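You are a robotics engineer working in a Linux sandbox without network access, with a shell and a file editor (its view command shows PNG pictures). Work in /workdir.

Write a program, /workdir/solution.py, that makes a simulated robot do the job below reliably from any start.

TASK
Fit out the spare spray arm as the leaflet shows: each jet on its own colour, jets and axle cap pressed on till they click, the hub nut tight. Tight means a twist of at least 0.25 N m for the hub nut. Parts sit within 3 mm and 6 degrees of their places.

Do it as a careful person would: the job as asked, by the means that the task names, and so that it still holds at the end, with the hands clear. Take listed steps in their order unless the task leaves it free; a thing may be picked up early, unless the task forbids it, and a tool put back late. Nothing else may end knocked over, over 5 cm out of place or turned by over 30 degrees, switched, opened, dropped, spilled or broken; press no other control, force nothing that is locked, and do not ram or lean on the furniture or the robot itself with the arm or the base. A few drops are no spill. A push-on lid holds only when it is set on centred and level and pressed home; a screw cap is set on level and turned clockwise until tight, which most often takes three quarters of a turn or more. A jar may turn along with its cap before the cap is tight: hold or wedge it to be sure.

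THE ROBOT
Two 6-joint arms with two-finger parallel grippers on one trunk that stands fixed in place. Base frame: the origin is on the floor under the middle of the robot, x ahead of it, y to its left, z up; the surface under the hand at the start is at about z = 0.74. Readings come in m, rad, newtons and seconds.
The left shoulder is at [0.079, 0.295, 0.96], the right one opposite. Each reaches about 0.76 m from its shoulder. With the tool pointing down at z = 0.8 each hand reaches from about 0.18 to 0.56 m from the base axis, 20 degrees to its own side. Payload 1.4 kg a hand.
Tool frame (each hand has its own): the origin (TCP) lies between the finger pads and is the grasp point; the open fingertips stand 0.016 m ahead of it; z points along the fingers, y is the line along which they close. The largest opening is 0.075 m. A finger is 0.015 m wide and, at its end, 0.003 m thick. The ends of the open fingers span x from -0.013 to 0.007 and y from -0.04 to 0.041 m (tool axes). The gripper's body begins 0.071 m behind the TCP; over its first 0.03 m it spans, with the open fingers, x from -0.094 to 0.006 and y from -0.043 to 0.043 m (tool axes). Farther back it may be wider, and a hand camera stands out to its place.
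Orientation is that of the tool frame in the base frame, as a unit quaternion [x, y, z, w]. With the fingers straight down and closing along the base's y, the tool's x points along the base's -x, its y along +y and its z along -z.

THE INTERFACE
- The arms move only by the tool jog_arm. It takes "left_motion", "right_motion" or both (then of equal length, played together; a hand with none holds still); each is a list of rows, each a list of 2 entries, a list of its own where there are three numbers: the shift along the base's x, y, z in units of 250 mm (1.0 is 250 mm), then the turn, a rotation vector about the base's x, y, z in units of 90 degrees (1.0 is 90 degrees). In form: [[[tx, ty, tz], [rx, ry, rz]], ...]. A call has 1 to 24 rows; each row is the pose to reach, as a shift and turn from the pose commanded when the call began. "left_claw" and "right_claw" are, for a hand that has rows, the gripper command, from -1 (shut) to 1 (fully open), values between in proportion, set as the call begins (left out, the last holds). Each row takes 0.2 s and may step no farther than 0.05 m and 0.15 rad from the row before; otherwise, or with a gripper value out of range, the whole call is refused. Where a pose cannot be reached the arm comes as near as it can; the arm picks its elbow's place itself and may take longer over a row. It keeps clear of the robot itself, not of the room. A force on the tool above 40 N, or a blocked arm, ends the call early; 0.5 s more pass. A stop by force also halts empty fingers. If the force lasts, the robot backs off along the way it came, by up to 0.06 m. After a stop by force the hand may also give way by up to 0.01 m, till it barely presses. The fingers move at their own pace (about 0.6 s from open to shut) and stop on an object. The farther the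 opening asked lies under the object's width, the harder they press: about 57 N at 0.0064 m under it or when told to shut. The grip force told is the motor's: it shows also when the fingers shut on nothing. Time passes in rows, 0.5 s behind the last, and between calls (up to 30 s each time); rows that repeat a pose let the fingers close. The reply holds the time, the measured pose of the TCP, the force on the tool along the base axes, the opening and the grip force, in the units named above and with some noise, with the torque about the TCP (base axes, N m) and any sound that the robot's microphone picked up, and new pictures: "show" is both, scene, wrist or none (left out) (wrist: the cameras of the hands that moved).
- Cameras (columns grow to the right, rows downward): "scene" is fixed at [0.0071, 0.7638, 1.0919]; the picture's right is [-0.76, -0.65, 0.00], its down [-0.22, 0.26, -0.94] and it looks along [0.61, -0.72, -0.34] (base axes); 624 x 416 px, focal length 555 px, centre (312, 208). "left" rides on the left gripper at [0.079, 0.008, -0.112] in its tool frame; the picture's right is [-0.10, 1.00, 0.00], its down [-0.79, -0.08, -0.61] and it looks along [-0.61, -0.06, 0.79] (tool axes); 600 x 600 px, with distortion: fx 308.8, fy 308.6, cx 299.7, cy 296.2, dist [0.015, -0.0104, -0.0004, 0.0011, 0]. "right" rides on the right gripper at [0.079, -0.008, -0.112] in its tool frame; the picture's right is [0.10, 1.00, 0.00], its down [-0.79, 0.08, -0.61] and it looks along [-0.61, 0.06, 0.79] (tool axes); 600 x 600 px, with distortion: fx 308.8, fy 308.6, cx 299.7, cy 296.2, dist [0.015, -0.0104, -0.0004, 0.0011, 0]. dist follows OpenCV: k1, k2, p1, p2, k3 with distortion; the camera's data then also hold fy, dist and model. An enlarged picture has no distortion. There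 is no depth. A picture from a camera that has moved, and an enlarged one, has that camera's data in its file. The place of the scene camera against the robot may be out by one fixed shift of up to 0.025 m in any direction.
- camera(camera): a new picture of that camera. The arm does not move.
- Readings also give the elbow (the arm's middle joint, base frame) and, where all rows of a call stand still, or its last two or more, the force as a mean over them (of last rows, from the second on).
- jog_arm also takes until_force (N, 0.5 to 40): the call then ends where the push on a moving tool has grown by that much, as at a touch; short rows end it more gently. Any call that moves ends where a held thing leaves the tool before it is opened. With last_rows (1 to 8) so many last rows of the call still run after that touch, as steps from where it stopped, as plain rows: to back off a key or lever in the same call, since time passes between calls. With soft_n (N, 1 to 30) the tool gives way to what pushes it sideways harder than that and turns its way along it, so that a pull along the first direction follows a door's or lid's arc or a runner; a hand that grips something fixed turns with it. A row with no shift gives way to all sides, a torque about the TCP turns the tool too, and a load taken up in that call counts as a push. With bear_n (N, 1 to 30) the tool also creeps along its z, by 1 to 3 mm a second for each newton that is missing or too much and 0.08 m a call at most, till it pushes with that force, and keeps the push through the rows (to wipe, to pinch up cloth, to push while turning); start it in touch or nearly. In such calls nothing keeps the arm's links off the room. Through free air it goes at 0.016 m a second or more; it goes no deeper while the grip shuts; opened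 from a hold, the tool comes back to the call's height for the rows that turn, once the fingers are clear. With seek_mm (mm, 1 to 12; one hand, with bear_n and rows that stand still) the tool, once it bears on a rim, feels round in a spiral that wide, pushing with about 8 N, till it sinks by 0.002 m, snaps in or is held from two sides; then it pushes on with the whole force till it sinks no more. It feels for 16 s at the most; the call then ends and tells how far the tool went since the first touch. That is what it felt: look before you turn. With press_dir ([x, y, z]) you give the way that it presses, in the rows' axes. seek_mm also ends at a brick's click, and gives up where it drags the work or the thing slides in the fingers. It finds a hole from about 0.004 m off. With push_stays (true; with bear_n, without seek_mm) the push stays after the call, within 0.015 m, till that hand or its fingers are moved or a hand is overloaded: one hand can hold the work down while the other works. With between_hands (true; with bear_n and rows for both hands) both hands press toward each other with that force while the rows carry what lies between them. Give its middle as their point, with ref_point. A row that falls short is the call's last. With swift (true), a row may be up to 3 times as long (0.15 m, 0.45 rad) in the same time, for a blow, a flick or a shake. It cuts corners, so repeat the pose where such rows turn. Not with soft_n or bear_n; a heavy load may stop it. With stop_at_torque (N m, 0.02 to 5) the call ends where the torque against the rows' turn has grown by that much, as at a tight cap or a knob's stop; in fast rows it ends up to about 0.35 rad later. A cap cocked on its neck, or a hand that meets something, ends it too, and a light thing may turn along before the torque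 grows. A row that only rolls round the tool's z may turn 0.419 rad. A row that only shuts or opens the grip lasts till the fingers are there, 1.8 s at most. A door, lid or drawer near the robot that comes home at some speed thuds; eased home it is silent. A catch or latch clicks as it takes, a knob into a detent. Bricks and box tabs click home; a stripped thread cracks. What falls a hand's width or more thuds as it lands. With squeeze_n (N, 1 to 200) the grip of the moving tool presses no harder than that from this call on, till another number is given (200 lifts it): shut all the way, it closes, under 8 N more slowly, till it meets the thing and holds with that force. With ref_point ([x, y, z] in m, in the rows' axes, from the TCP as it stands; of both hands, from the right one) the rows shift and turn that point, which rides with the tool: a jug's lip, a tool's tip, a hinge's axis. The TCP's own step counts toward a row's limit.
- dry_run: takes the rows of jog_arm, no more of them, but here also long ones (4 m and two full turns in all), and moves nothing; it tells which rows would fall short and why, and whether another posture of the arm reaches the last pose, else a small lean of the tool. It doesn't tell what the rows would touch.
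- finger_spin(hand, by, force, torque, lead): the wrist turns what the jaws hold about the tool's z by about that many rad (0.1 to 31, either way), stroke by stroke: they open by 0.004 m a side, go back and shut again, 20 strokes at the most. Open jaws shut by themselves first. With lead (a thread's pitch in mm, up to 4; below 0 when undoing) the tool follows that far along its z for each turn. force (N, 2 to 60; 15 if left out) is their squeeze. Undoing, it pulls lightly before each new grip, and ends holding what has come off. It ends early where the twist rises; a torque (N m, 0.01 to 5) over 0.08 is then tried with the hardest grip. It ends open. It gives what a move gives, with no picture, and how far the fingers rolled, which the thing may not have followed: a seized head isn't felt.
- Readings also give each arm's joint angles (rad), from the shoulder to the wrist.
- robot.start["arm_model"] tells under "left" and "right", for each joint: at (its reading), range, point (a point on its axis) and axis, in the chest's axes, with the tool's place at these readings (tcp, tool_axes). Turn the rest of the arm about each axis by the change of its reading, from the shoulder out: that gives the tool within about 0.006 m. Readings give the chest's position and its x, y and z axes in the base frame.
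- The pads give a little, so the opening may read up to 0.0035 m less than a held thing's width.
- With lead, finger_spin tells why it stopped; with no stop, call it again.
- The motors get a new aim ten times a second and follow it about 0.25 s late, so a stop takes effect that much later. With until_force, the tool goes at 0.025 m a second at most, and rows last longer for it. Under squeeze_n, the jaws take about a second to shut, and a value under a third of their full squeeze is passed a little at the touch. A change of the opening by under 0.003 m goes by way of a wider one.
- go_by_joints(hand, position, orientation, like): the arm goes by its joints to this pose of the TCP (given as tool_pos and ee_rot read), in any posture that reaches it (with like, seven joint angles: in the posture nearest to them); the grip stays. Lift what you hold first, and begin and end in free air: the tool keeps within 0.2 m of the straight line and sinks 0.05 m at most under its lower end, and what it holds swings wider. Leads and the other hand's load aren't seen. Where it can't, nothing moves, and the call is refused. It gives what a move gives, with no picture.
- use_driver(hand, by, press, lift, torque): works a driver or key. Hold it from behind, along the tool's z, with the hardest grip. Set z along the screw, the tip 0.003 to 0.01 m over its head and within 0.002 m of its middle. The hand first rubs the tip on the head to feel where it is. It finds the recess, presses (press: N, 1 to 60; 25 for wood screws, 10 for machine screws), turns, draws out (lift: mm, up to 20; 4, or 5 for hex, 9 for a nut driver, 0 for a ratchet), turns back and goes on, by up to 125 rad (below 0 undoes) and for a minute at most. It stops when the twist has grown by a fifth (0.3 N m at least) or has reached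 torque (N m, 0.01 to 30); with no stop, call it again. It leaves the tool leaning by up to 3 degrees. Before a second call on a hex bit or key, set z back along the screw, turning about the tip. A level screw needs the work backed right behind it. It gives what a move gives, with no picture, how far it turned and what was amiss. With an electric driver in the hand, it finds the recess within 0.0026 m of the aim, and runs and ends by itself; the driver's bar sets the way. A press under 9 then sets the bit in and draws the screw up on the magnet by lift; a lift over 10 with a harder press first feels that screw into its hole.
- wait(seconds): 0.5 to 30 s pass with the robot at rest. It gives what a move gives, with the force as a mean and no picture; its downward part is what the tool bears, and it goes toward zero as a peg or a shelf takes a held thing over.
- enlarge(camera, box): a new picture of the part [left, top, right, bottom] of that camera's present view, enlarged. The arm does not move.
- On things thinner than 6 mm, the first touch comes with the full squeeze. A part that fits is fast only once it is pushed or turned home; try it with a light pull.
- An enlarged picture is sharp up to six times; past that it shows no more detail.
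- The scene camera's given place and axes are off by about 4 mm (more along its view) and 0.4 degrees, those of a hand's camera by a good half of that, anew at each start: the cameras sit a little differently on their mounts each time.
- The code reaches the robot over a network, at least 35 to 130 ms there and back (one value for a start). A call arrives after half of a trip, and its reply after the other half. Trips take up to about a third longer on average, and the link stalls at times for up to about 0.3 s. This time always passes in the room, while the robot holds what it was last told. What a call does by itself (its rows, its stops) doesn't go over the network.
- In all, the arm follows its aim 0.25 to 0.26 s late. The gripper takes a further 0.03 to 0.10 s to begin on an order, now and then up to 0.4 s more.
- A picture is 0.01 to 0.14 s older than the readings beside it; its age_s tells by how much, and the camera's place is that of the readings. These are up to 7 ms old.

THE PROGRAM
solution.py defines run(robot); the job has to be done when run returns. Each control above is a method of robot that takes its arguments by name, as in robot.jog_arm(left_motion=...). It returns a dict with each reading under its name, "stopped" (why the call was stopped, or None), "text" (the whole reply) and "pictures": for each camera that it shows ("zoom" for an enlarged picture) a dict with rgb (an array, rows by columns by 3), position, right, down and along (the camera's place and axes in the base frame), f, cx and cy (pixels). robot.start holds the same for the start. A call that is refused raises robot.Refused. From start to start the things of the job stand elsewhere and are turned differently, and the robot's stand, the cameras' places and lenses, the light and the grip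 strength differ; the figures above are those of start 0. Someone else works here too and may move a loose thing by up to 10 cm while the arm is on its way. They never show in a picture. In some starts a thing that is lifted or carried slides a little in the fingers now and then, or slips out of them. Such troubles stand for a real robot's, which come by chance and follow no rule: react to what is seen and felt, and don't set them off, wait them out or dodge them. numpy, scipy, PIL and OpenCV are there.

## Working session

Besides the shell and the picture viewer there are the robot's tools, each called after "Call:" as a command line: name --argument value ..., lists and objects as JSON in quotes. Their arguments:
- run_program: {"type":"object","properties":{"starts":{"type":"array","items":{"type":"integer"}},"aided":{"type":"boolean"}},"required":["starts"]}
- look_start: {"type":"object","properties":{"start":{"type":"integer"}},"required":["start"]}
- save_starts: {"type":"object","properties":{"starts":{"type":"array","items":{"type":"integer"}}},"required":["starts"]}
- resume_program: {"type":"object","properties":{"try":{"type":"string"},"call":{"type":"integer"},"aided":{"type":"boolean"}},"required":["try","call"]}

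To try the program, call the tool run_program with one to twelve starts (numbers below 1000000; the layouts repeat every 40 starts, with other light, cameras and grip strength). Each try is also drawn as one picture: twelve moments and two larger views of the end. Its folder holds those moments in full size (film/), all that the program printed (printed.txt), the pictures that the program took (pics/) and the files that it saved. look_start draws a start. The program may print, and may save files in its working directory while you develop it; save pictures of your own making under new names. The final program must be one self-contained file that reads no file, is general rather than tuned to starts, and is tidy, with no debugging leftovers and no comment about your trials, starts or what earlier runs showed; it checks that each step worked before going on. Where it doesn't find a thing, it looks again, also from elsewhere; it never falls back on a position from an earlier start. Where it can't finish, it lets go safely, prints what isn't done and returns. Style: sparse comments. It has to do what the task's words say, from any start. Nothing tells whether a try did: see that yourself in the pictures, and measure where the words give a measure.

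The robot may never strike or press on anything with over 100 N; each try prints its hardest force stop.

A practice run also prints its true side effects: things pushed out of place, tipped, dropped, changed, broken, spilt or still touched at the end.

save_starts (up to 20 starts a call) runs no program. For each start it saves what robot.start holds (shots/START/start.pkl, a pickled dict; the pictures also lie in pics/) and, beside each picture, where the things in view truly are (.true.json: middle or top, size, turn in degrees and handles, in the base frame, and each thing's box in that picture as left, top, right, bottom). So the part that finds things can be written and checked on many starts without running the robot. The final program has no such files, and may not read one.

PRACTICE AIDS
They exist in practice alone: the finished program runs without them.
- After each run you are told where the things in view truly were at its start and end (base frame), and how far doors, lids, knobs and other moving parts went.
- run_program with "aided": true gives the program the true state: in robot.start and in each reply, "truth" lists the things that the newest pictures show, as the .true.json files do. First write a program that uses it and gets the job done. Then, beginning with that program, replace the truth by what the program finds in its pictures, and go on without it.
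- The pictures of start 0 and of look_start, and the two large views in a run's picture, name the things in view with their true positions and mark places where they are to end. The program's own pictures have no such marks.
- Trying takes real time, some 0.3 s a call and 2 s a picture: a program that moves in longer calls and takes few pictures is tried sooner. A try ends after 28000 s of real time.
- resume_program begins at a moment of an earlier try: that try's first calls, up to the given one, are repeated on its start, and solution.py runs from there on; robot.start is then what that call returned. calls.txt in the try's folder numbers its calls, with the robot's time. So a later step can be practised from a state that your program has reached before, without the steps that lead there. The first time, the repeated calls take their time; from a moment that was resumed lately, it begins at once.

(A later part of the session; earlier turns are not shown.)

```bash
cd /workdir && ls && wc -l src/*.py
```

```text
dev
pics
runs
shots
solution.py
src
src_012
src_014
start0
  168 src/a_geometry.py
  120 src/b_shapes.py
  420 src/c_vision.py
  307 src/d_bench.py
  322 src/e_hand.py
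  574 src/f_job.py
 1911 total
```

```bash
cd /workdir && cat src/a_geometry.py src/b_shapes.py src/c_vision.py
```

```text
"""Fits out the spare spray arm in the leaflet's order, guided by the hand cameras."""
from collections import namedtuple
from contextlib import suppress
from copy import copy

import cv2
import numpy as np
from scipy.ndimage import gaussian_filter1d
from scipy.spatial.transform import Rotation

MM = 1e-3
DEG = np.pi / 180
AHEAD, _, UP = np.eye(3)
TABLE = 0.74
norm = np.linalg.norm


def turn(vector):
    return cv2.Rodrigues(np.asarray(vector, float))[0]


def turn_of(matrix):
    return Rotation.from_matrix(matrix).as_rotvec()


def about_z(angle):
    return turn([0, 0, angle])


def unit(v):
    return v / np.maximum(norm(v, axis=-1, keepdims=True), 1e-12)


def wrap(angle):
    return (angle + np.pi) % (2 * np.pi) - np.pi


def angle_between(a, b):
    return np.arctan2(norm(np.cross(a, b)), a @ b)


def swing(a, b):
    """The shortest rotation that takes direction a to direction b."""
    return turn(unit(np.cross(a, b) + [1e-9, 0, 0]) * angle_between(a, b))


def between(start, end, t):
    return start[0] + t * (end[0] - start[0]), turn(t * turn_of(end[1] @ start[1].T)) @ start[1]


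def grid(*axes):
    return np.stack(np.meshgrid(*axes, indexing="ij"), -1).reshape(-1, len(axes))


# ---------------------------------------------------------------- kinematics

UPPER_ARM, FOREARM, WRIST, ELBOW_BEND = 0.264, 0.2522, 0.074, 0.2402
TOOL = np.array([0.044, 0.0, 0.1663])
JOINT_RANGE = np.array([[-2.583, 3.019], [-1.536, 2.059], [0.035, 3.054],
                        [-1.536, 1.536], [0.035, 3.107], [-2.059, 2.059]])


def shoulder(side):
    return np.array([0.06, 0.3 * side, 0.96])


def tool_rotation(yaw, lean=0.0):
    """Fingers down, then swung forward by lean about the level line along which they close."""
    return about_z(yaw) @ turn([0, np.pi - lean, 0])


def yaw_and_lean(rot):
    yaw = np.arctan2(-rot[0, 1], rot[1, 1])
    return yaw, np.arctan2(rot[:, 2] @ about_z(yaw)[:, 0], -rot[2, 2])


def bearing(pos, side):
    d = pos - shoulder(side)
    return np.arctan2(d[1], d[0])


def forward(q, side):
    pitches = np.array([q[1], q[1] + q[2] - ELBOW_BEND, q[1] + q[2] + q[3]])
    links = np.array([UPPER_ARM, FOREARM, WRIST])
    base = about_z(-side * q[0])
    rot = (base @ turn([0, pitches[2], 0]) @ turn([side * (np.pi / 2 - q[4]), 0, 0])
           @ about_z(-side * q[5]))
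    wrist = base @ [0.02 + links @ np.sin(pitches), 0, links @ np.cos(pitches)]
    return shoulder(side) + wrist + rot @ TOOL, rot


def solve(pos, rot, side):
    """Joint angles for a tool pose, and by how much the arm stays short of its full stretch."""
    w = pos - rot @ TOOL - shoulder(side)
    heading = np.arctan2(w[1], w[0])
    m = about_z(-heading) @ rot
    pitch = np.arctan2(m[0, 2], m[2, 2]) % (2 * np.pi)
    out = np.hypot(w[0], w[1]) - 0.02 - WRIST * np.sin(pitch)
    up = w[2] - WRIST * np.cos(pitch)
    c = np.clip((out**2 + up**2 - UPPER_ARM**2 - FOREARM**2) / (2 * UPPER_ARM * FOREARM), -1, 1)
    elbow = np.arccos(c)
    lift = np.arctan2(out, up) - np.arctan2(FOREARM * np.sin(elbow), UPPER_ARM + FOREARM * c)
    q = np.array([-side * heading, lift, elbow + ELBOW_BEND, pitch - lift - elbow - ELBOW_BEND,
                  np.pi / 2 + side * np.arcsin(m[1, 2]), -side * np.arctan2(m[1, 0], m[1, 1])])
    return q, UPPER_ARM + FOREARM - np.hypot(out, up)


def gravity_load(q):
    """Rough gravity torques on the three pitch joints."""
    upper = UPPER_ARM * np.sin(q[1])
    fore = FOREARM * np.sin(q[1] + q[2] - ELBOW_BEND)
    hand = 0.12 * np.sin(q[1] + q[2] + q[3])
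    return 9.8 * np.array([2.65 * upper + 1.6 * fore + hand, 1.6 * fore + hand, hand])


# An arm's errors: six joint offsets, its mount's turn and shift, and the sag of three joints.
ERROR_MEAN = np.array([0] * 12 + [0.8, 2.5, 5]) * 1e-3
ERROR_SPREAD = np.array([15, 12, 15, 40, 40, 50, 8, 12, 3, 12, 8, 5, 0.6, 3, 5]) * 1e-3
BACKLASH = np.array([1.2, 1.2, 1.5, 2.5, 2.5, 2.5]) * 1e-3


def joint_errors(q, errors):
    return errors[:6] + np.r_[0, errors[12:] * gravity_load(q), 0, 0]


def true_pose(pos, rot, side, errors):
    q = solve(pos, rot, side)[0]
    p, r = forward(q + joint_errors(q, errors), side)
    p += pos - forward(q, side)[0]
    mount = turn(errors[6:9])
    return shoulder(side) + errors[9:12] + mount @ (p - shoulder(side)), mount @ r


def motor_pose(pos, rot, side, errors):
    p, r = pos, rot
    for _ in range(4):
        got, got_rot = true_pose(p, r, side, errors)
        p, r = p + pos - got, rot @ got_rot.T @ r
    return p, r


# Balls (x, y, z, radius) round the open hand that the robot keeps off its own body.
GUARD = np.array([(x, sign * y, z, radius) for sign in (1, 0, -1) for x, y, z, radius in (
    (-8, 40, 16, 13), (6, 40, 16, 13), (-32, 45, -14, 13), (-90, 60, -60, 17), (-45, 60, -60, 17),
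    (3, 60, -60, 17), (86, 6, -124, 27), (-44, 0, -130, 50), (-44, 0, -170, 50))]) * MM
PLATE_MIDDLE, PLATE_HALF = np.array([0, 0, 0.8255]), np.array([0.153, 0.428, 0.0285])
SHOULDER_RADIUS = 0.048


def leeway(pos, rot, side):
    """How far a motor pose keeps from full stretch, from the joint stops and from the robot's body."""
    q, slack = solve(pos, rot, side)
    balls = GUARD[:, :3] @ rot.T + pos
    to_plate = norm(np.maximum(np.abs(balls - PLATE_MIDDLE) - PLATE_HALF, 0), axis=1)
    to_shoulder = norm((balls - shoulder(side))[:, :2], axis=1) - SHOULDER_RADIUS
    return np.array([slack, np.minimum(q - JOINT_RANGE[:, 0], JOINT_RANGE[:, 1] - q).min() - 0.03,
                     (np.minimum(to_plate, to_shoulder) - GUARD[:, 3]).min()])


def pace(start, end, side, step, swivel):
    """Rows from one motor pose to another. A nearly straight elbow goes slowly, or the arm strays from its readings."""
    least = max(norm(end[0] - start[0]) / step, norm(turn_of(end[1] @ start[1].T)) / swivel, 0.01)
    ts = np.linspace(0, 1, 3 + int(8 * least))
    elbow = np.interp([solve(*between(start, end, t), side)[0][2] for t in ts], [0, 1, 1.2], [0, 46, 49])
    rows = np.r_[0, np.cumsum(np.maximum(np.abs(np.diff(elbow)), least * ts[1]))]
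    return [between(start, end, t) for t in np.interp(np.linspace(0, rows[-1], 1 + int(np.ceil(rows[-1]))), rows, ts)[1:]]


# ---------------------------------------------------------------- shapes

def circle(radius, z, angles):
    """Points and tangents of a level circle; angles may be a count."""
    if np.isscalar(angles):
        angles = np.linspace(0, 2 * np.pi, angles, endpoint=False)
    c, s = np.cos(angles), np.sin(angles)
    return np.stack([radius * c, radius * s, z + 0 * c], 1), np.stack([-s, c, 0 * c], 1)


def behind_post(points, eye, radius, top):
    """Which points an upright post at the origin hides from eye."""
    rays = eye - points
    nearest = -(points * rays)[:, :2].sum(1) / (rays[:, :2] ** 2).sum(1).clip(1e-9)
    steps = np.minimum(nearest, (top - points[:, 2]) / rays[:, 2].clip(1e-6))
    return (steps > 0) & (norm((points + rays * steps[:, None])[:, :2], axis=1) < radius)


class Shape:
    """A round part. Its outline of (radius, height) in mm runs up the outside and down the bore.

    It is gripped across width, with the fingertips bite above its foot. Fallen, it may lie at one of the tilts.
    """

    def __init__(self, outline, width, bite, tilts, rough=0.0, reversible=False):
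        self.outline = np.array(outline) * MM
        self.faces = np.roll(self.outline, -1, 0) - self.outline
        self.radius, self.height = self.outline.max(0)
        self.bore = self.outline[:, 0].min()
        self.lip = np.flatnonzero(self.outline[:, 1] == self.height)[-1]
        self.width, self.bite, self.rough = width * MM, bite * MM, rough * MM
        self.tilts, self.reversible = tilts, reversible
        self.flank = self.outline[self.outline[:, 0] > self.width / 2 - 0.5 * MM, 1].max() - self.bite
        corners = np.round(self.outline * 1e4).astype(np.int32)
        self.section = cv2.erode(cv2.fillPoly(np.zeros((200, 300), np.uint8), [corners], 1, offset=(0, 10)),
                                 np.ones((5, 5)))

    def covers(self, points, eye):
        """Which points the part hides from eye, all in its own frame."""
        rays = unit(eye - points)
        nearest = ((self.height / 2 * UP - points) * rays).sum(1, keepdims=True)
        steps = nearest + np.linspace(-1, 1, 70) * np.hypot(self.radius, self.height / 2)
        along = points[:, None] + rays[:, None] * steps.clip(0.5 * MM)[..., None]
        rows, columns = along[..., 2] * 1e4 + 10.5, np.hypot(along[..., 0], along[..., 1]) * 1e4 + 0.5
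        return self.section[rows.clip(0, 199).astype(int), columns.clip(0, 299).astype(int)].any(1)

    def facing(self, i, eye, angles):
        toward = eye[0] * np.cos(angles) + eye[1] * np.sin(angles)
        return self.faces[i, 1] * (toward - self.outline[i, 0]) > self.faces[i, 0] * (eye[2] - self.outline[i, 1])

    def edges(self, eye, bore=True):
        """Points and tangents of the silhouettes and creases that show from eye; without bore, a post fills it."""
        far, heading = np.hypot(eye[0], eye[1]), np.arctan2(eye[1], eye[0])
        edges = []
        for i in range(len(self.outline) if bore else self.lip):
            (r, z), (dr, dz) = self.outline[i], self.faces[i]
            count = max(12, int(64 * r / self.radius)) if r else 0
            angles = heading + np.linspace(0, 2 * np.pi, count, endpoint=False)
            below, above = self.facing(i - 1, eye, angles), self.facing(i, eye, angles)
            sharp = unit(self.faces[i]) @ unit(self.faces[i - 1]) < 0.6
            edges.append(circle(r, z, angles[(below ^ above) | (below & sharp)]))
            graze = (r + dr * (eye[2] - z) / dz) / far if dz > 2 * MM else 1
            if abs(graze) < 1:
                steps = max(1, int(10 * dz / self.radius))
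                t = (np.arange(steps)[:, None] + 0.5) / steps
                for a in heading + np.arccos(graze), heading - np.arccos(graze):
                    along = about_z(a) @ [dr, 0, dz]
                    edges.append((about_z(a) @ [r, 0, z] + t * along, unit(along) + 0 * t))
        points, tangents = (np.vstack(e) for e in zip(*edges))
        seen = ~self.covers(points, eye)
        if not bore and self.bore > 5 * MM:
            seen &= ~behind_post(points, eye, self.bore, 0.03)
        return points[seen], tangents[seen]

    def skin(self, eye):
        """Points on the outer faces that show from eye."""
        points = []
        for i, (r, z) in enumerate(self.outline + self.faces / 2):
            if i < self.lip or self.faces[i, 0] > 0 == z:
                angles = np.linspace(0, 2 * np.pi, 2 + int(80 * r * norm(self.faces[i]) / self.radius**2))
                points.append(circle(r, z, angles[self.facing(i, eye, angles)])[0])
        return np.vstack(points)

    def hull(self, pos, axis):
        points = np.vstack([circle(r, z, 16)[0] for r, z in self.outline[:self.lip]])
        return points @ swing(UP, axis).T + pos


def ring(radius, bore, height, bevel):
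    low, high = bevel, height - bevel
    return [(radius - bevel, 0), (radius, low), (radius, high), (radius - bevel, height),
            (bore + bevel, height), (bore, high), (bore, low), (bore + bevel, 0)]


JET = Shape([(8, 0), (8, 10.9), (7, 12.6), (5, 16), (2.1, 16), (2.1, 9), (4.3, 9), (4.3, 0)], 16, 3, [90, 118])
SHAPES = {
    "red jet": JET, "blue jet": JET, "yellow jet": JET,
    "seal": Shape(ring(19.8, 12.45, 5.9, 1.45), 40, -0.5, [22], reversible=True),
    "bush": Shape([(22, 0), (22, 3), (17.5, 3), (17.5, 12), (12.5, 12), (12.5, 0)], 35, 5.5, [22, 115, 158]),
    "nut": Shape(ring(20.65, 12.1, 17.8, 1.5), 42, 4.5, [22, 90], rough=0.5, reversible=True),
    "washer": Shape(ring(12.95, 5.4, 4.5, 0.45), 26, -0.5, [28], reversible=True),
    "disc": Shape([(27.9, 0), (27.9, 9), (20, 11.3), (10, 13.2), (5.45, 13.4), (5.45, 0)], 56, 2, [18, 165]),
    "cap": Shape([(11, 0), (11, 12), (9, 15), (0, 15), (0, 10), (3.9, 10), (3.9, 0)], 22, 3.5, [90]),
}

# The spray arm in its own frame: origin under the hub, y along it toward the end with four stubs.
STUBS = np.array([(0, 195), (3, 155), (-4, 115), (6, 72), (-6, -60), (5, -97), (0, -197.5)]) * MM
STUB_KINDS = [c + " jet" for c in ("red", "blue", "yellow", "blue", "yellow", "blue", "red")]
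HUB, AXLE = np.zeros(2), np.array([0, -150]) * MM
DECK, STUB_TOP, HUB_TOP, AXLE_TOP = 16 * MM, 26.2 * MM, 53.2 * MM, 47 * MM
RING_RADIUS, DOT_RADIUS, MOUTH_RADIUS = 10 * MM, 1.8 * MM, 7.8 * MM
POSTS = (HUB, 12 * MM, HUB_TOP), (AXLE, 5 * MM, AXLE_TOP)

FINGER = np.array([(-39.1, 0.9, -24.1), (-7.7, 0, 15.9), (5.2, 0, 15.9), (6.4, 2.3, 15.9),
                   (6.6, 7, -11.8), (7, 20.3, -44.6)]) * MM

TINTS = {"red jet": (1, -0.5, -0.5), "blue jet": (-0.7, -0.3, 1), "yellow jet": (0.5, 0.5, -1),
         "dark": (-0.33, -0.33, -0.33), "tray": (-1.2, 1.8, 0)}


# ---------------------------------------------------------------- pictures

class View:
    """A hand camera's picture together with the pose of the tool that took it."""

    def __init__(self, picture, tool, mount, gap):
        self.rgb = picture["rgb"].astype(np.float32)
        self.size = np.array(self.rgb.shape[1::-1])
        self.focal = np.array([picture["f"], picture.get("fy", picture["f"])])
        self.centre = np.array([picture["cx"], picture["cy"]])
        self.dist = np.array(picture.get("dist", np.zeros(5)), float)
        self.gap = gap
        self.mount = mount
        self.set_tool(tool)
        self.hidden = np.zeros(self.rgb.shape[:2], np.uint8)
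        root = np.array([(-94, 0, -68), (10, 0, -68), (10, 34, -58)]) * MM
        for sign in 1, -1:
            for piece in FINGER[:5], np.vstack([FINGER[[0, 4, 5]], root]):
                self.hide((piece + [0, gap / 2, 0]) * [1, sign, 1] @ tool[1].T + tool[0], 1.5 * MM)
        self.hide(grid([-0.096, 0.012], [-0.045, 0.045], [-0.064, -0.14]) @ tool[1].T + tool[0], MM)

    def set_tool(self, tool):
        self.tool = tool
        self.pos, self.rot = tool[0] + tool[1] @ self.mount[0], tool[1] @ self.mount[1]

    def depth(self, points):
        return (points - self.pos) @ self.rot[:, 2]

    def scale(self, points):
        """Pixels per metre."""
        return self.focal[0] / np.maximum(self.depth(points), 0.01)

    def project(self, points):
        c = (points - self.pos) @ self.rot
        z = np.maximum(c[..., 2], 0.005)
        x, y = c[..., 0] / z, c[..., 1] / z
        r = np.minimum(x * x + y * y, 2.5)
        k1, k2, p1, p2, k3 = self.dist
        gain = 1 + r * (k1 + r * (k2 + r * k3)) + 2 * (p1 * y + p2 * x).clip(-0.1, 0.1)
        return np.stack([x * gain + p2 * r, y * gain + p1 * r], -1) * self.focal + self.centre

    def on_level(self, pixels, z):
        lens = np.array([[self.focal[0], 0, self.centre[0]], [0, self.focal[1], self.centre[1]], [0, 0, 1]])
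        flat = cv2.undistortPoints(np.asarray(pixels, float).reshape(-1, 1, 2), lens, self.dist)[:, 0]
        rays = np.c_[flat, np.ones(len(flat))] @ self.rot.T
        return self.pos + rays * ((z - self.pos[2]) / np.minimum(rays[:, 2:], -1e-3))
< truncated lines 335-438 >
...  self.points = points @ self.rot.T + self.pos
            pixels, normals = view.edge_normals(self.points, tangents @ self.rot.T)
            offsets, strength = view.edge_offsets(pixels, normals, tints, reach)
            self.shown = view.shows(pixels)
            trust = np.clip(strength - 0.5, 0, 1) * self.shown
            slope = np.stack([((view.project(self.points + e) - pixels) * normals).sum(1)
                              for e in np.eye(3) * 1e-5], 1) * 1e5
            jacobian = np.c_[np.cross(self.points - self.pos, slope), slope]
            away = np.r_[turn_of(self.rot @ rot.T), self.pos - pos]
            width, misfit = max(blur, reach / 4), offsets
            for _ in range(5):
                weights = trust / (1 + (misfit / width) ** 2) / (3 * width) ** 2
                self.covariance = np.linalg.inv(jacobian.T * weights @ jacobian + prior)
                step = self.covariance @ (jacobian.T @ (weights * offsets) - prior @ away)
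                misfit = offsets - jacobian @ step
            self.pos, self.rot = self.pos + step[3:], turn(step[:3]) @ self.rot
        self.agrees = (trust > 0.3) & (np.abs(misfit) < 2.2 * width)
        self.support = self.agrees.sum() / max(self.shown.sum(), 1)


def fit_part(view, kind, pos, axis, doubt, spread, bore=True, axes=np.eye(3)):
    """Looks for a part within doubt of pos; quality tells how well outline and colour agree."""
    shape, rot, scale = SHAPES[kind], swing(UP, axis), view.scale(pos)
    eye = (view.pos - pos) @ rot
    points, tangents, skin = (p @ rot.T for p in (*shape.edges(eye, bore), shape.skin(eye)))
    deep = min(doubt, 3 * spread[5])
    depths = np.linspace(-deep, deep, 1 + 2 * int(deep * scale * shape.radius / view.depth(pos) / 2))
    trials = []
    for at in pos + unit(pos - view.pos) * (depths - depths.mean())[:, None]:
        shifts, scores = view.try_shifts(points + at, tangents, None, doubt, skin + at, kind)
        scores *= (np.abs((at + shifts - pos) @ axes) / spread[3:] < 4).all(1)
        trials.append((scores.max(), at + shifts[scores.argmax()]))
    start = max(trials, key=lambda t: t[0])[1]
    fine = max(1.5, (0.45 * MM + shape.rough) * scale)
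    fit = Fit(view, lambda eye: (*shape.edges(eye, bore), None), pos, rot, spread,
              (fine + 0.7 * MM * scale, fine + 0.3 * MM * scale, fine, fine), (start, rot),
              max(0.45, shape.rough * scale), axes)
    fit.colour, fit.distinct = looks(view, kind, fit.pos, fit.rot)
    fit.quality = (0.3 + 0.7 * fit.support) * fit.colour * fit.distinct
    return fit


def looks(view, kind, pos, rot):
    """How far a part's place has its colour, and how far it differs from what lies around it, from 0 to 1."""
    shape = SHAPES[kind]
    skin = view.project(shape.skin((view.pos - pos) @ rot) @ rot.T + pos)
    hull, ways = view.project(shape.hull(pos, rot[:, 2])), circle(1, 0, 32)[0][:, :2]
    outline, step = hull[(hull @ ways.T).argmax(0)], ways * (1.2 + 1.2 * MM * view.scale(pos))
    shown = view.shows(outline + step) & view.shows(outline - step)
    if shown.sum() < 8 or not view.shows(skin).any():
        return 0.0, 0.0
    inner, outer = view.sample(outline - step)[shown], view.sample(outline + step)[shown]
    differs = 1 - likeness(outer, kind)
    if kind in ("seal", "bush", "nut", "cap"):
        differs = ramp(norm(np.log((inner + 8) / (outer + 8)), axis=1), 0.08, 0.25)
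    colour = likeness(view.sample(skin)[view.shows(skin)], kind).mean()
    return ramp(colour, 0.05, 0.6) * min(1, 0.5 + shown.mean()), ramp(differs.mean(), 0.3, 0.9)


def best_of(fits, least):
    best = max(fits, key=lambda fit: fit.quality)
    return best if best.quality > least else None


def resting_part(view, kind, middle, levels):
    """A loose part near middle, upright on one of the levels or toppled on the last, or None."""
    shape = SHAPES[kind]
    upright = best_of([fit_part(view, kind, np.r_[middle[:2], z], UP, 0.012, [0.005] * 3 + [0.02, 0.02, 0.003],
                                z == levels[-1]) for z in levels], -1)
    if upright.quality > 0.85:
        return upright
    if upright.quality > 0.3:
        middle = upright.pos
    fits = []
    for tilt, heading in np.vstack([[180, 0]] * (not shape.reversible) + [grid(shape.tilts, np.arange(0, 360, 30))]) * DEG:
        axis = about_z(heading) @ [np.sin(tilt), 0, np.cos(tilt)]
        pos = middle - axis * shape.height / 2
        pos[2] += levels[-1] - shape.hull(pos, axis)[:, 2].min()
        fits.append(fit_part(view, kind, pos, axis, 0.006, [0.15 if tilt < 3 else 0.005] * 3 + [0.02, 0.02, 0.002]))
        fits[-1].quality -= 0.08
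    return best_of([upright] + fits, 0.6)


def held_part(view, kind, pos, axis):
    """A part between the fingers, which may have slid or swung there, or None."""
    tool = view.tool[1]
    fits = [fit_part(view, kind, pos, axis, 0.004, [0.015, 0.05, 0.015, 0.003, 0.0003, 0.003], axes=tool)]
    if fits[0].quality < 0.85:
        half = SHAPES[kind].height / 2
        for angle in np.arange(-36, 37, 12) * DEG:
            swung = turn(tool[:, 1] * angle) @ axis
            fits.append(fit_part(view, kind, pos + (axis - swung) * half, swung, 0.008,
                                 [0.04, 0.1, 0.04, 0.004, 0.0003, 0.004], axes=tool))
            fits[-1].quality -= 0.04
    return best_of(fits, 0.55)


def part_on_post(view, kind, seat, travel):
    """A part that is on a post, at most travel above its seat, or None."""
    fits = [fit_part(view, kind, seat + UP * rise, UP, 0.002, [0.03] * 3 + [0.0005, 0.0005, 0.004], False)
            for rise in np.arange(0, travel + 0.002, 0.003)]
    for fit in fits:
        if SHAPES[kind] is JET:  # it stands on a ring of its own colour
            fit.quality = fit.support * fit.colour
        fit.quality *= norm((fit.pos - seat)[:2]) < 0.003 and fit.pos[2] > seat[2] - 0.004
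    return best_of(fits, 0.6)


def arm_edges(eye, seats):
    """The coloured rings, the dark mouths of bare stubs and hub, and the parts that are on."""
    filled = [seat for seat in seats if seat.filled]
    edges = []
    if all(seat.kind != "nut" for seat in filled):
        edges.append((*circle(MOUTH_RADIUS, HUB_TOP, 40), HUB, TINTS["dark"]))
    for seat in seats:
        if seat.shape is JET:
            toward = np.arctan2(*(eye[:2] - seat.xy)[::-1])
            edges.append((*circle(RING_RADIUS, DECK, toward + np.linspace(-2.1, 2.1, 28)), seat.xy, TINTS[seat.kind]))
            edges.append((*circle(DOT_RADIUS, STUB_TOP, 0 if seat.filled else 12), seat.xy, TINTS["dark"]))
        if seat.filled and seat.kind != "nut":
            points, tangents = seat.shape.edges(eye - np.r_[seat.xy, seat.level], False)
            every = 1 + len(points) // int(3 * seat.shape.radius / MM)
            edges.append((points[::every] + seat.level * UP, tangents[::every], seat.xy, (0, 0, 0)))
    points, tangents, tints = (np.vstack(e) for e in zip(*[(p + np.r_[xy, 0], t, 0 * p + tint)
                                                          for p, t, xy, tint in edges]))
    seen = np.ones(len(points), bool)
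    for seat in filled:
        near = norm(points[:, :2] - seat.xy, axis=1) < 4 * seat.shape.radius
        seen[near] &= ~seat.shape.covers(points[near] - np.r_[seat.xy, seat.level], eye - np.r_[seat.xy, seat.level])
    for xy, radius, top in POSTS:
        seen &= ~behind_post(points - np.r_[xy, 0], eye - np.r_[xy, 0], radius, top - MM)
    return points[seen], tangents[seen], tints[seen]


def fit_arm(view, pos, rot, seats, tilt_doubt):
    """The spray arm near a known pose, or None."""
    model = arm_edges((view.pos - pos) @ rot, seats)
    points, tangents, tints = model[0] @ rot.T + pos, model[1] @ rot.T, model[2]
    shown = view.shows(view.project(points))
    if shown.sum() < 45:
        return None
    shifts, scores = view.try_shifts(points[shown], tangents[shown], tints[shown], 6 * MM)
    fit = Fit(view, lambda eye: model, pos, rot, [tilt_doubt] * 2 + [0.06] + [0.02] * 3,
              (6, 5, 4, 2.5, 1.5, 1.5), (pos + shifts[scores.argmax()], rot))
    return fit if fit.agrees.sum() >= 40 and fit.support > 0.5 else None


def camera_shift(views):
    """How far a hand camera sits off its given place, from the outline of the open fingers."""
    points, tangents = [], []
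    for sign in 1, -1:
        corners = (FINGER + [0, views[0].gap / 2, 0]) * [1, sign, 1]
        for a, b, count in zip(corners, corners[1:], (14, 5, 2, 10, 12)):
            t = (np.arange(count)[:, None] + 1) / (count + 1)
            points.append(a + t * (b - a))
            tangents.append(unit(b - a) + 0 * t)
    points, tangents = np.vstack(points), np.vstack(tangents)
    found = []
    for view in views:
        pos, rot = view.tool
        hidden, view.hidden = view.hidden, 0 * view.hidden
        trials = []
        for at in pos + view.rot[:, 2] * np.arange(-10, 11, 2)[:, None] * MM:
            shifts, scores = view.try_shifts(points @ rot.T + at, tangents @ rot.T, None, 5.5 * MM)
            trials.append((scores.max(), at + shifts[scores.argmax()]))
        start = max(trials, key=lambda t: t[0])[1]
        fit = Fit(view, lambda eye: (points, tangents, None), pos, rot, [1e-5] * 3 + [0.004] * 3,
                  (4, 2.5, 1.5, 1.5), (start, rot))
        found.append((pos - fit.pos) @ rot)
        view.hidden = hidden
    return np.median(found, axis=0)


def ramp(values, zero, one):
    return np.clip((values - zero) / (one - zero), 0, 1)


def likeness(rgb, kind):
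    """How well colours suit a kind of thing, from 0 to 1."""
    logs = np.log(rgb + 8)
    red, yellow, light = logs[..., 0] - logs[..., 1], logs[..., 1] - logs[..., 2], logs.max(-1)
    if kind == "red jet":
        return ramp(red - yellow, 0.28, 0.5) * ramp(red, 0.5, 0.7)
    if kind == "blue jet":
        return ramp(-yellow - red, 0.35, 0.7) * ramp(-yellow, 0.1, 0.3)
    if kind == "yellow jet":
        return ramp(yellow - red, 0.35, 0.55) * ramp(yellow - 2.2 * red, 0, 0.2) * ramp(red, -0.2, -0.1)
    if kind == "washer":
        return ramp(yellow, 0.5, 0.65) * ramp(red - 0.3 * yellow, -0.02, 0.1) * ramp(light, 4.3, 4.8)
    if kind == "disc":
        return ramp(-red, 0.2, 0.45) * ramp(yellow, 0, 0.2)
    if kind == "bush":
        return ramp(red, 0.24, 0.14) * ramp(yellow, -0.03, 0.04) * ramp(yellow, 0.45, 0.3) * ramp(light, 4.6, 5.1)
    if kind == "wood":
        return ramp(red, 0.2, 0.3) * ramp(red - yellow, 0.45, 0.3) * ramp(red - yellow, -0.15, -0.05)
    grey = ramp(np.abs(red), 0.26, 0.14) * ramp(np.abs(yellow), 0.32, 0.2)
    if kind == "nut":
        return grey * ramp(light, 5.35, 5.1)
    if kind in ("seal", "cap"):
        return grey * ramp(light, 4.7, 4.2)
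    return grey


def spot_rings(view):
    """Kinds and places, as complex numbers, of coloured rings and jets on a grey ground."""
    kinds, grey = sorted(set(STUB_KINDS)), likeness(view.rgb, "grey")
    tints = cv2.GaussianBlur(np.log(view.rgb + 40) @ np.float32([TINTS[kind] for kind in kinds]).T, (0, 0), 0.7)
    lines = cv2.morphologyEx(tints, cv2.MORPH_TOPHAT, np.ones((7, 7)))
    for i, kind in enumerate(kinds):
        mask = (lines[..., i] >= lines.max(-1).clip(0.13)) | (likeness(view.rgb, kind) > 0.15)
        mask = cv2.dilate(np.uint8(mask & (view.hidden == 0)), np.ones((5, 5)))
        for x, y, w, h, _ in cv2.connectedComponentsWithStats(mask)[2][1:]:
            at = view.on_level([x + w / 2 - 0.5, y + h / 2 - 0.5], TABLE + DECK)[0]
            ground = grey[max(0, y - 3):y + h + 3, max(0, x - 3):x + w + 3]
            if 0.01 < (max(w, h) - 4) / view.scale(at) < 0.045 and ground.mean() > 0.25:
                yield kind, complex(at[0], at[1])


def spot_arm(view, seats):
    """The spray arm anywhere in a view, found by the pattern of its rings, or None."""
    spots = list(spot_rings(view))
    places = np.array([place for _, place in spots])
    suits = np.array([[kind == wanted for kind, _ in spots] for wanted in STUB_KINDS])
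    model, pairs = STUBS[:, 0] + 1j * STUBS[:, 1], np.argwhere(suits)
    guesses = []
    for i, a in pairs:
        for j, b in pairs[pairs[:, 0] > i]:
            gain = (places[a] - places[b]) / (model[i] - model[j])
            if 0.82 < abs(gain) < 1.2:
                origin = places[a] - gain * model[i]
                misses = np.where(suits, np.abs((origin + gain * model)[:, None] - places), 1).min(1)
                guesses.append((np.maximum(0, 1 - (misses / 0.012) ** 2).sum() - 2 * abs(abs(gain) - 1), origin, gain))
    fits = []
    for score, origin, gain in sorted(guesses, key=lambda guess: -guess[0])[:8]:
        deck = view.pos + (np.array([origin.real, origin.imag, TABLE + DECK]) - view.pos) / abs(gain)
        fit = score > 2.4 and fit_arm(view, deck - DECK * UP, about_z(np.angle(gain)), seats, 0.06)
        if fit and fit.agrees.sum() > 90 and fit.support > 0.75:
            body = view.project(grid([-0.01, 0.01], np.arange(-0.2, 0.201, 0.01), [DECK]) @ fit.rot.T + fit.pos)
            if (likeness(view.sample(body), "grey") - 0.5)[view.shows(body)].sum() > 0:
                fits.append(fit)
    return max(fits, key=lambda fit: fit.agrees.sum() * fit.support, default=None)


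def spot_parts(view, allowed, wanted):
    """Kinds and places of round things of the right size and colour; the wanted kind need not look round."""
    cell = 2 * MM
    xs, ys = view.footprint(cell)
    ways = circle(1, 0, 16)[0][:, :2]
    rims = []
    for level in 2, 9, 16:
        top, valid = view.from_above(xs, ys, TABLE + level * MM)
        gx, gy = np.gradient(cv2.GaussianBlur(np.log(top + 16), (0, 0), 0.6), axis=(0, 1))
        xx, xy, yy = (gx * gx).sum(-1), (gx * gy).sum(-1), (gy * gy).sum(-1)
        slopes = np.sqrt(np.abs([c * c * xx + 2 * c * s * xy + s * s * yy for c, s in ways[:8].tolist()]))
        edges = np.sqrt(ramp(slopes - np.roll(slopes, 4, 0), 0.025, 0.3)) * valid
        rims.append(np.array([cv2.dilate(e, np.ones((3, 3))) for e in edges]))
    rims = np.max(rims, axis=0)
    distance = norm(grid(*[np.arange(-19, 20)] * 2), axis=1).reshape(39, 39) * cell
    zone = allowed(grid(xs, ys)).reshape(len(xs), len(ys))
    for kind, shape in SHAPES.items():
        outline = np.mean([np.roll(rims[i % 8], -np.round(way * (shape.radius - 0.5 * MM) / cell).astype(int), (0, 1))
                           for i, way in enumerate(ways)], axis=0)
        face = (distance < shape.radius - 2 * MM) & (distance > shape.bore + MM)
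        around = (distance > shape.radius + 4 * MM) & (distance < shape.radius + 10 * MM)
        suits = cv2.filter2D(likeness(top, kind) * valid, -1, face / face.sum() - 0.4 * around / around.sum())
        score = cv2.GaussianBlur((outline + 0.4 * (kind == wanted)) * suits, (0, 0), 0.8) * zone
        peaks = np.argwhere((score > 0.22) & (score == cv2.dilate(score, np.ones((11, 11)))))
        for i, j in sorted(peaks, key=lambda p: -score[tuple(p)])[:4]:
            yield kind, np.array([xs[i], ys[j]])
```

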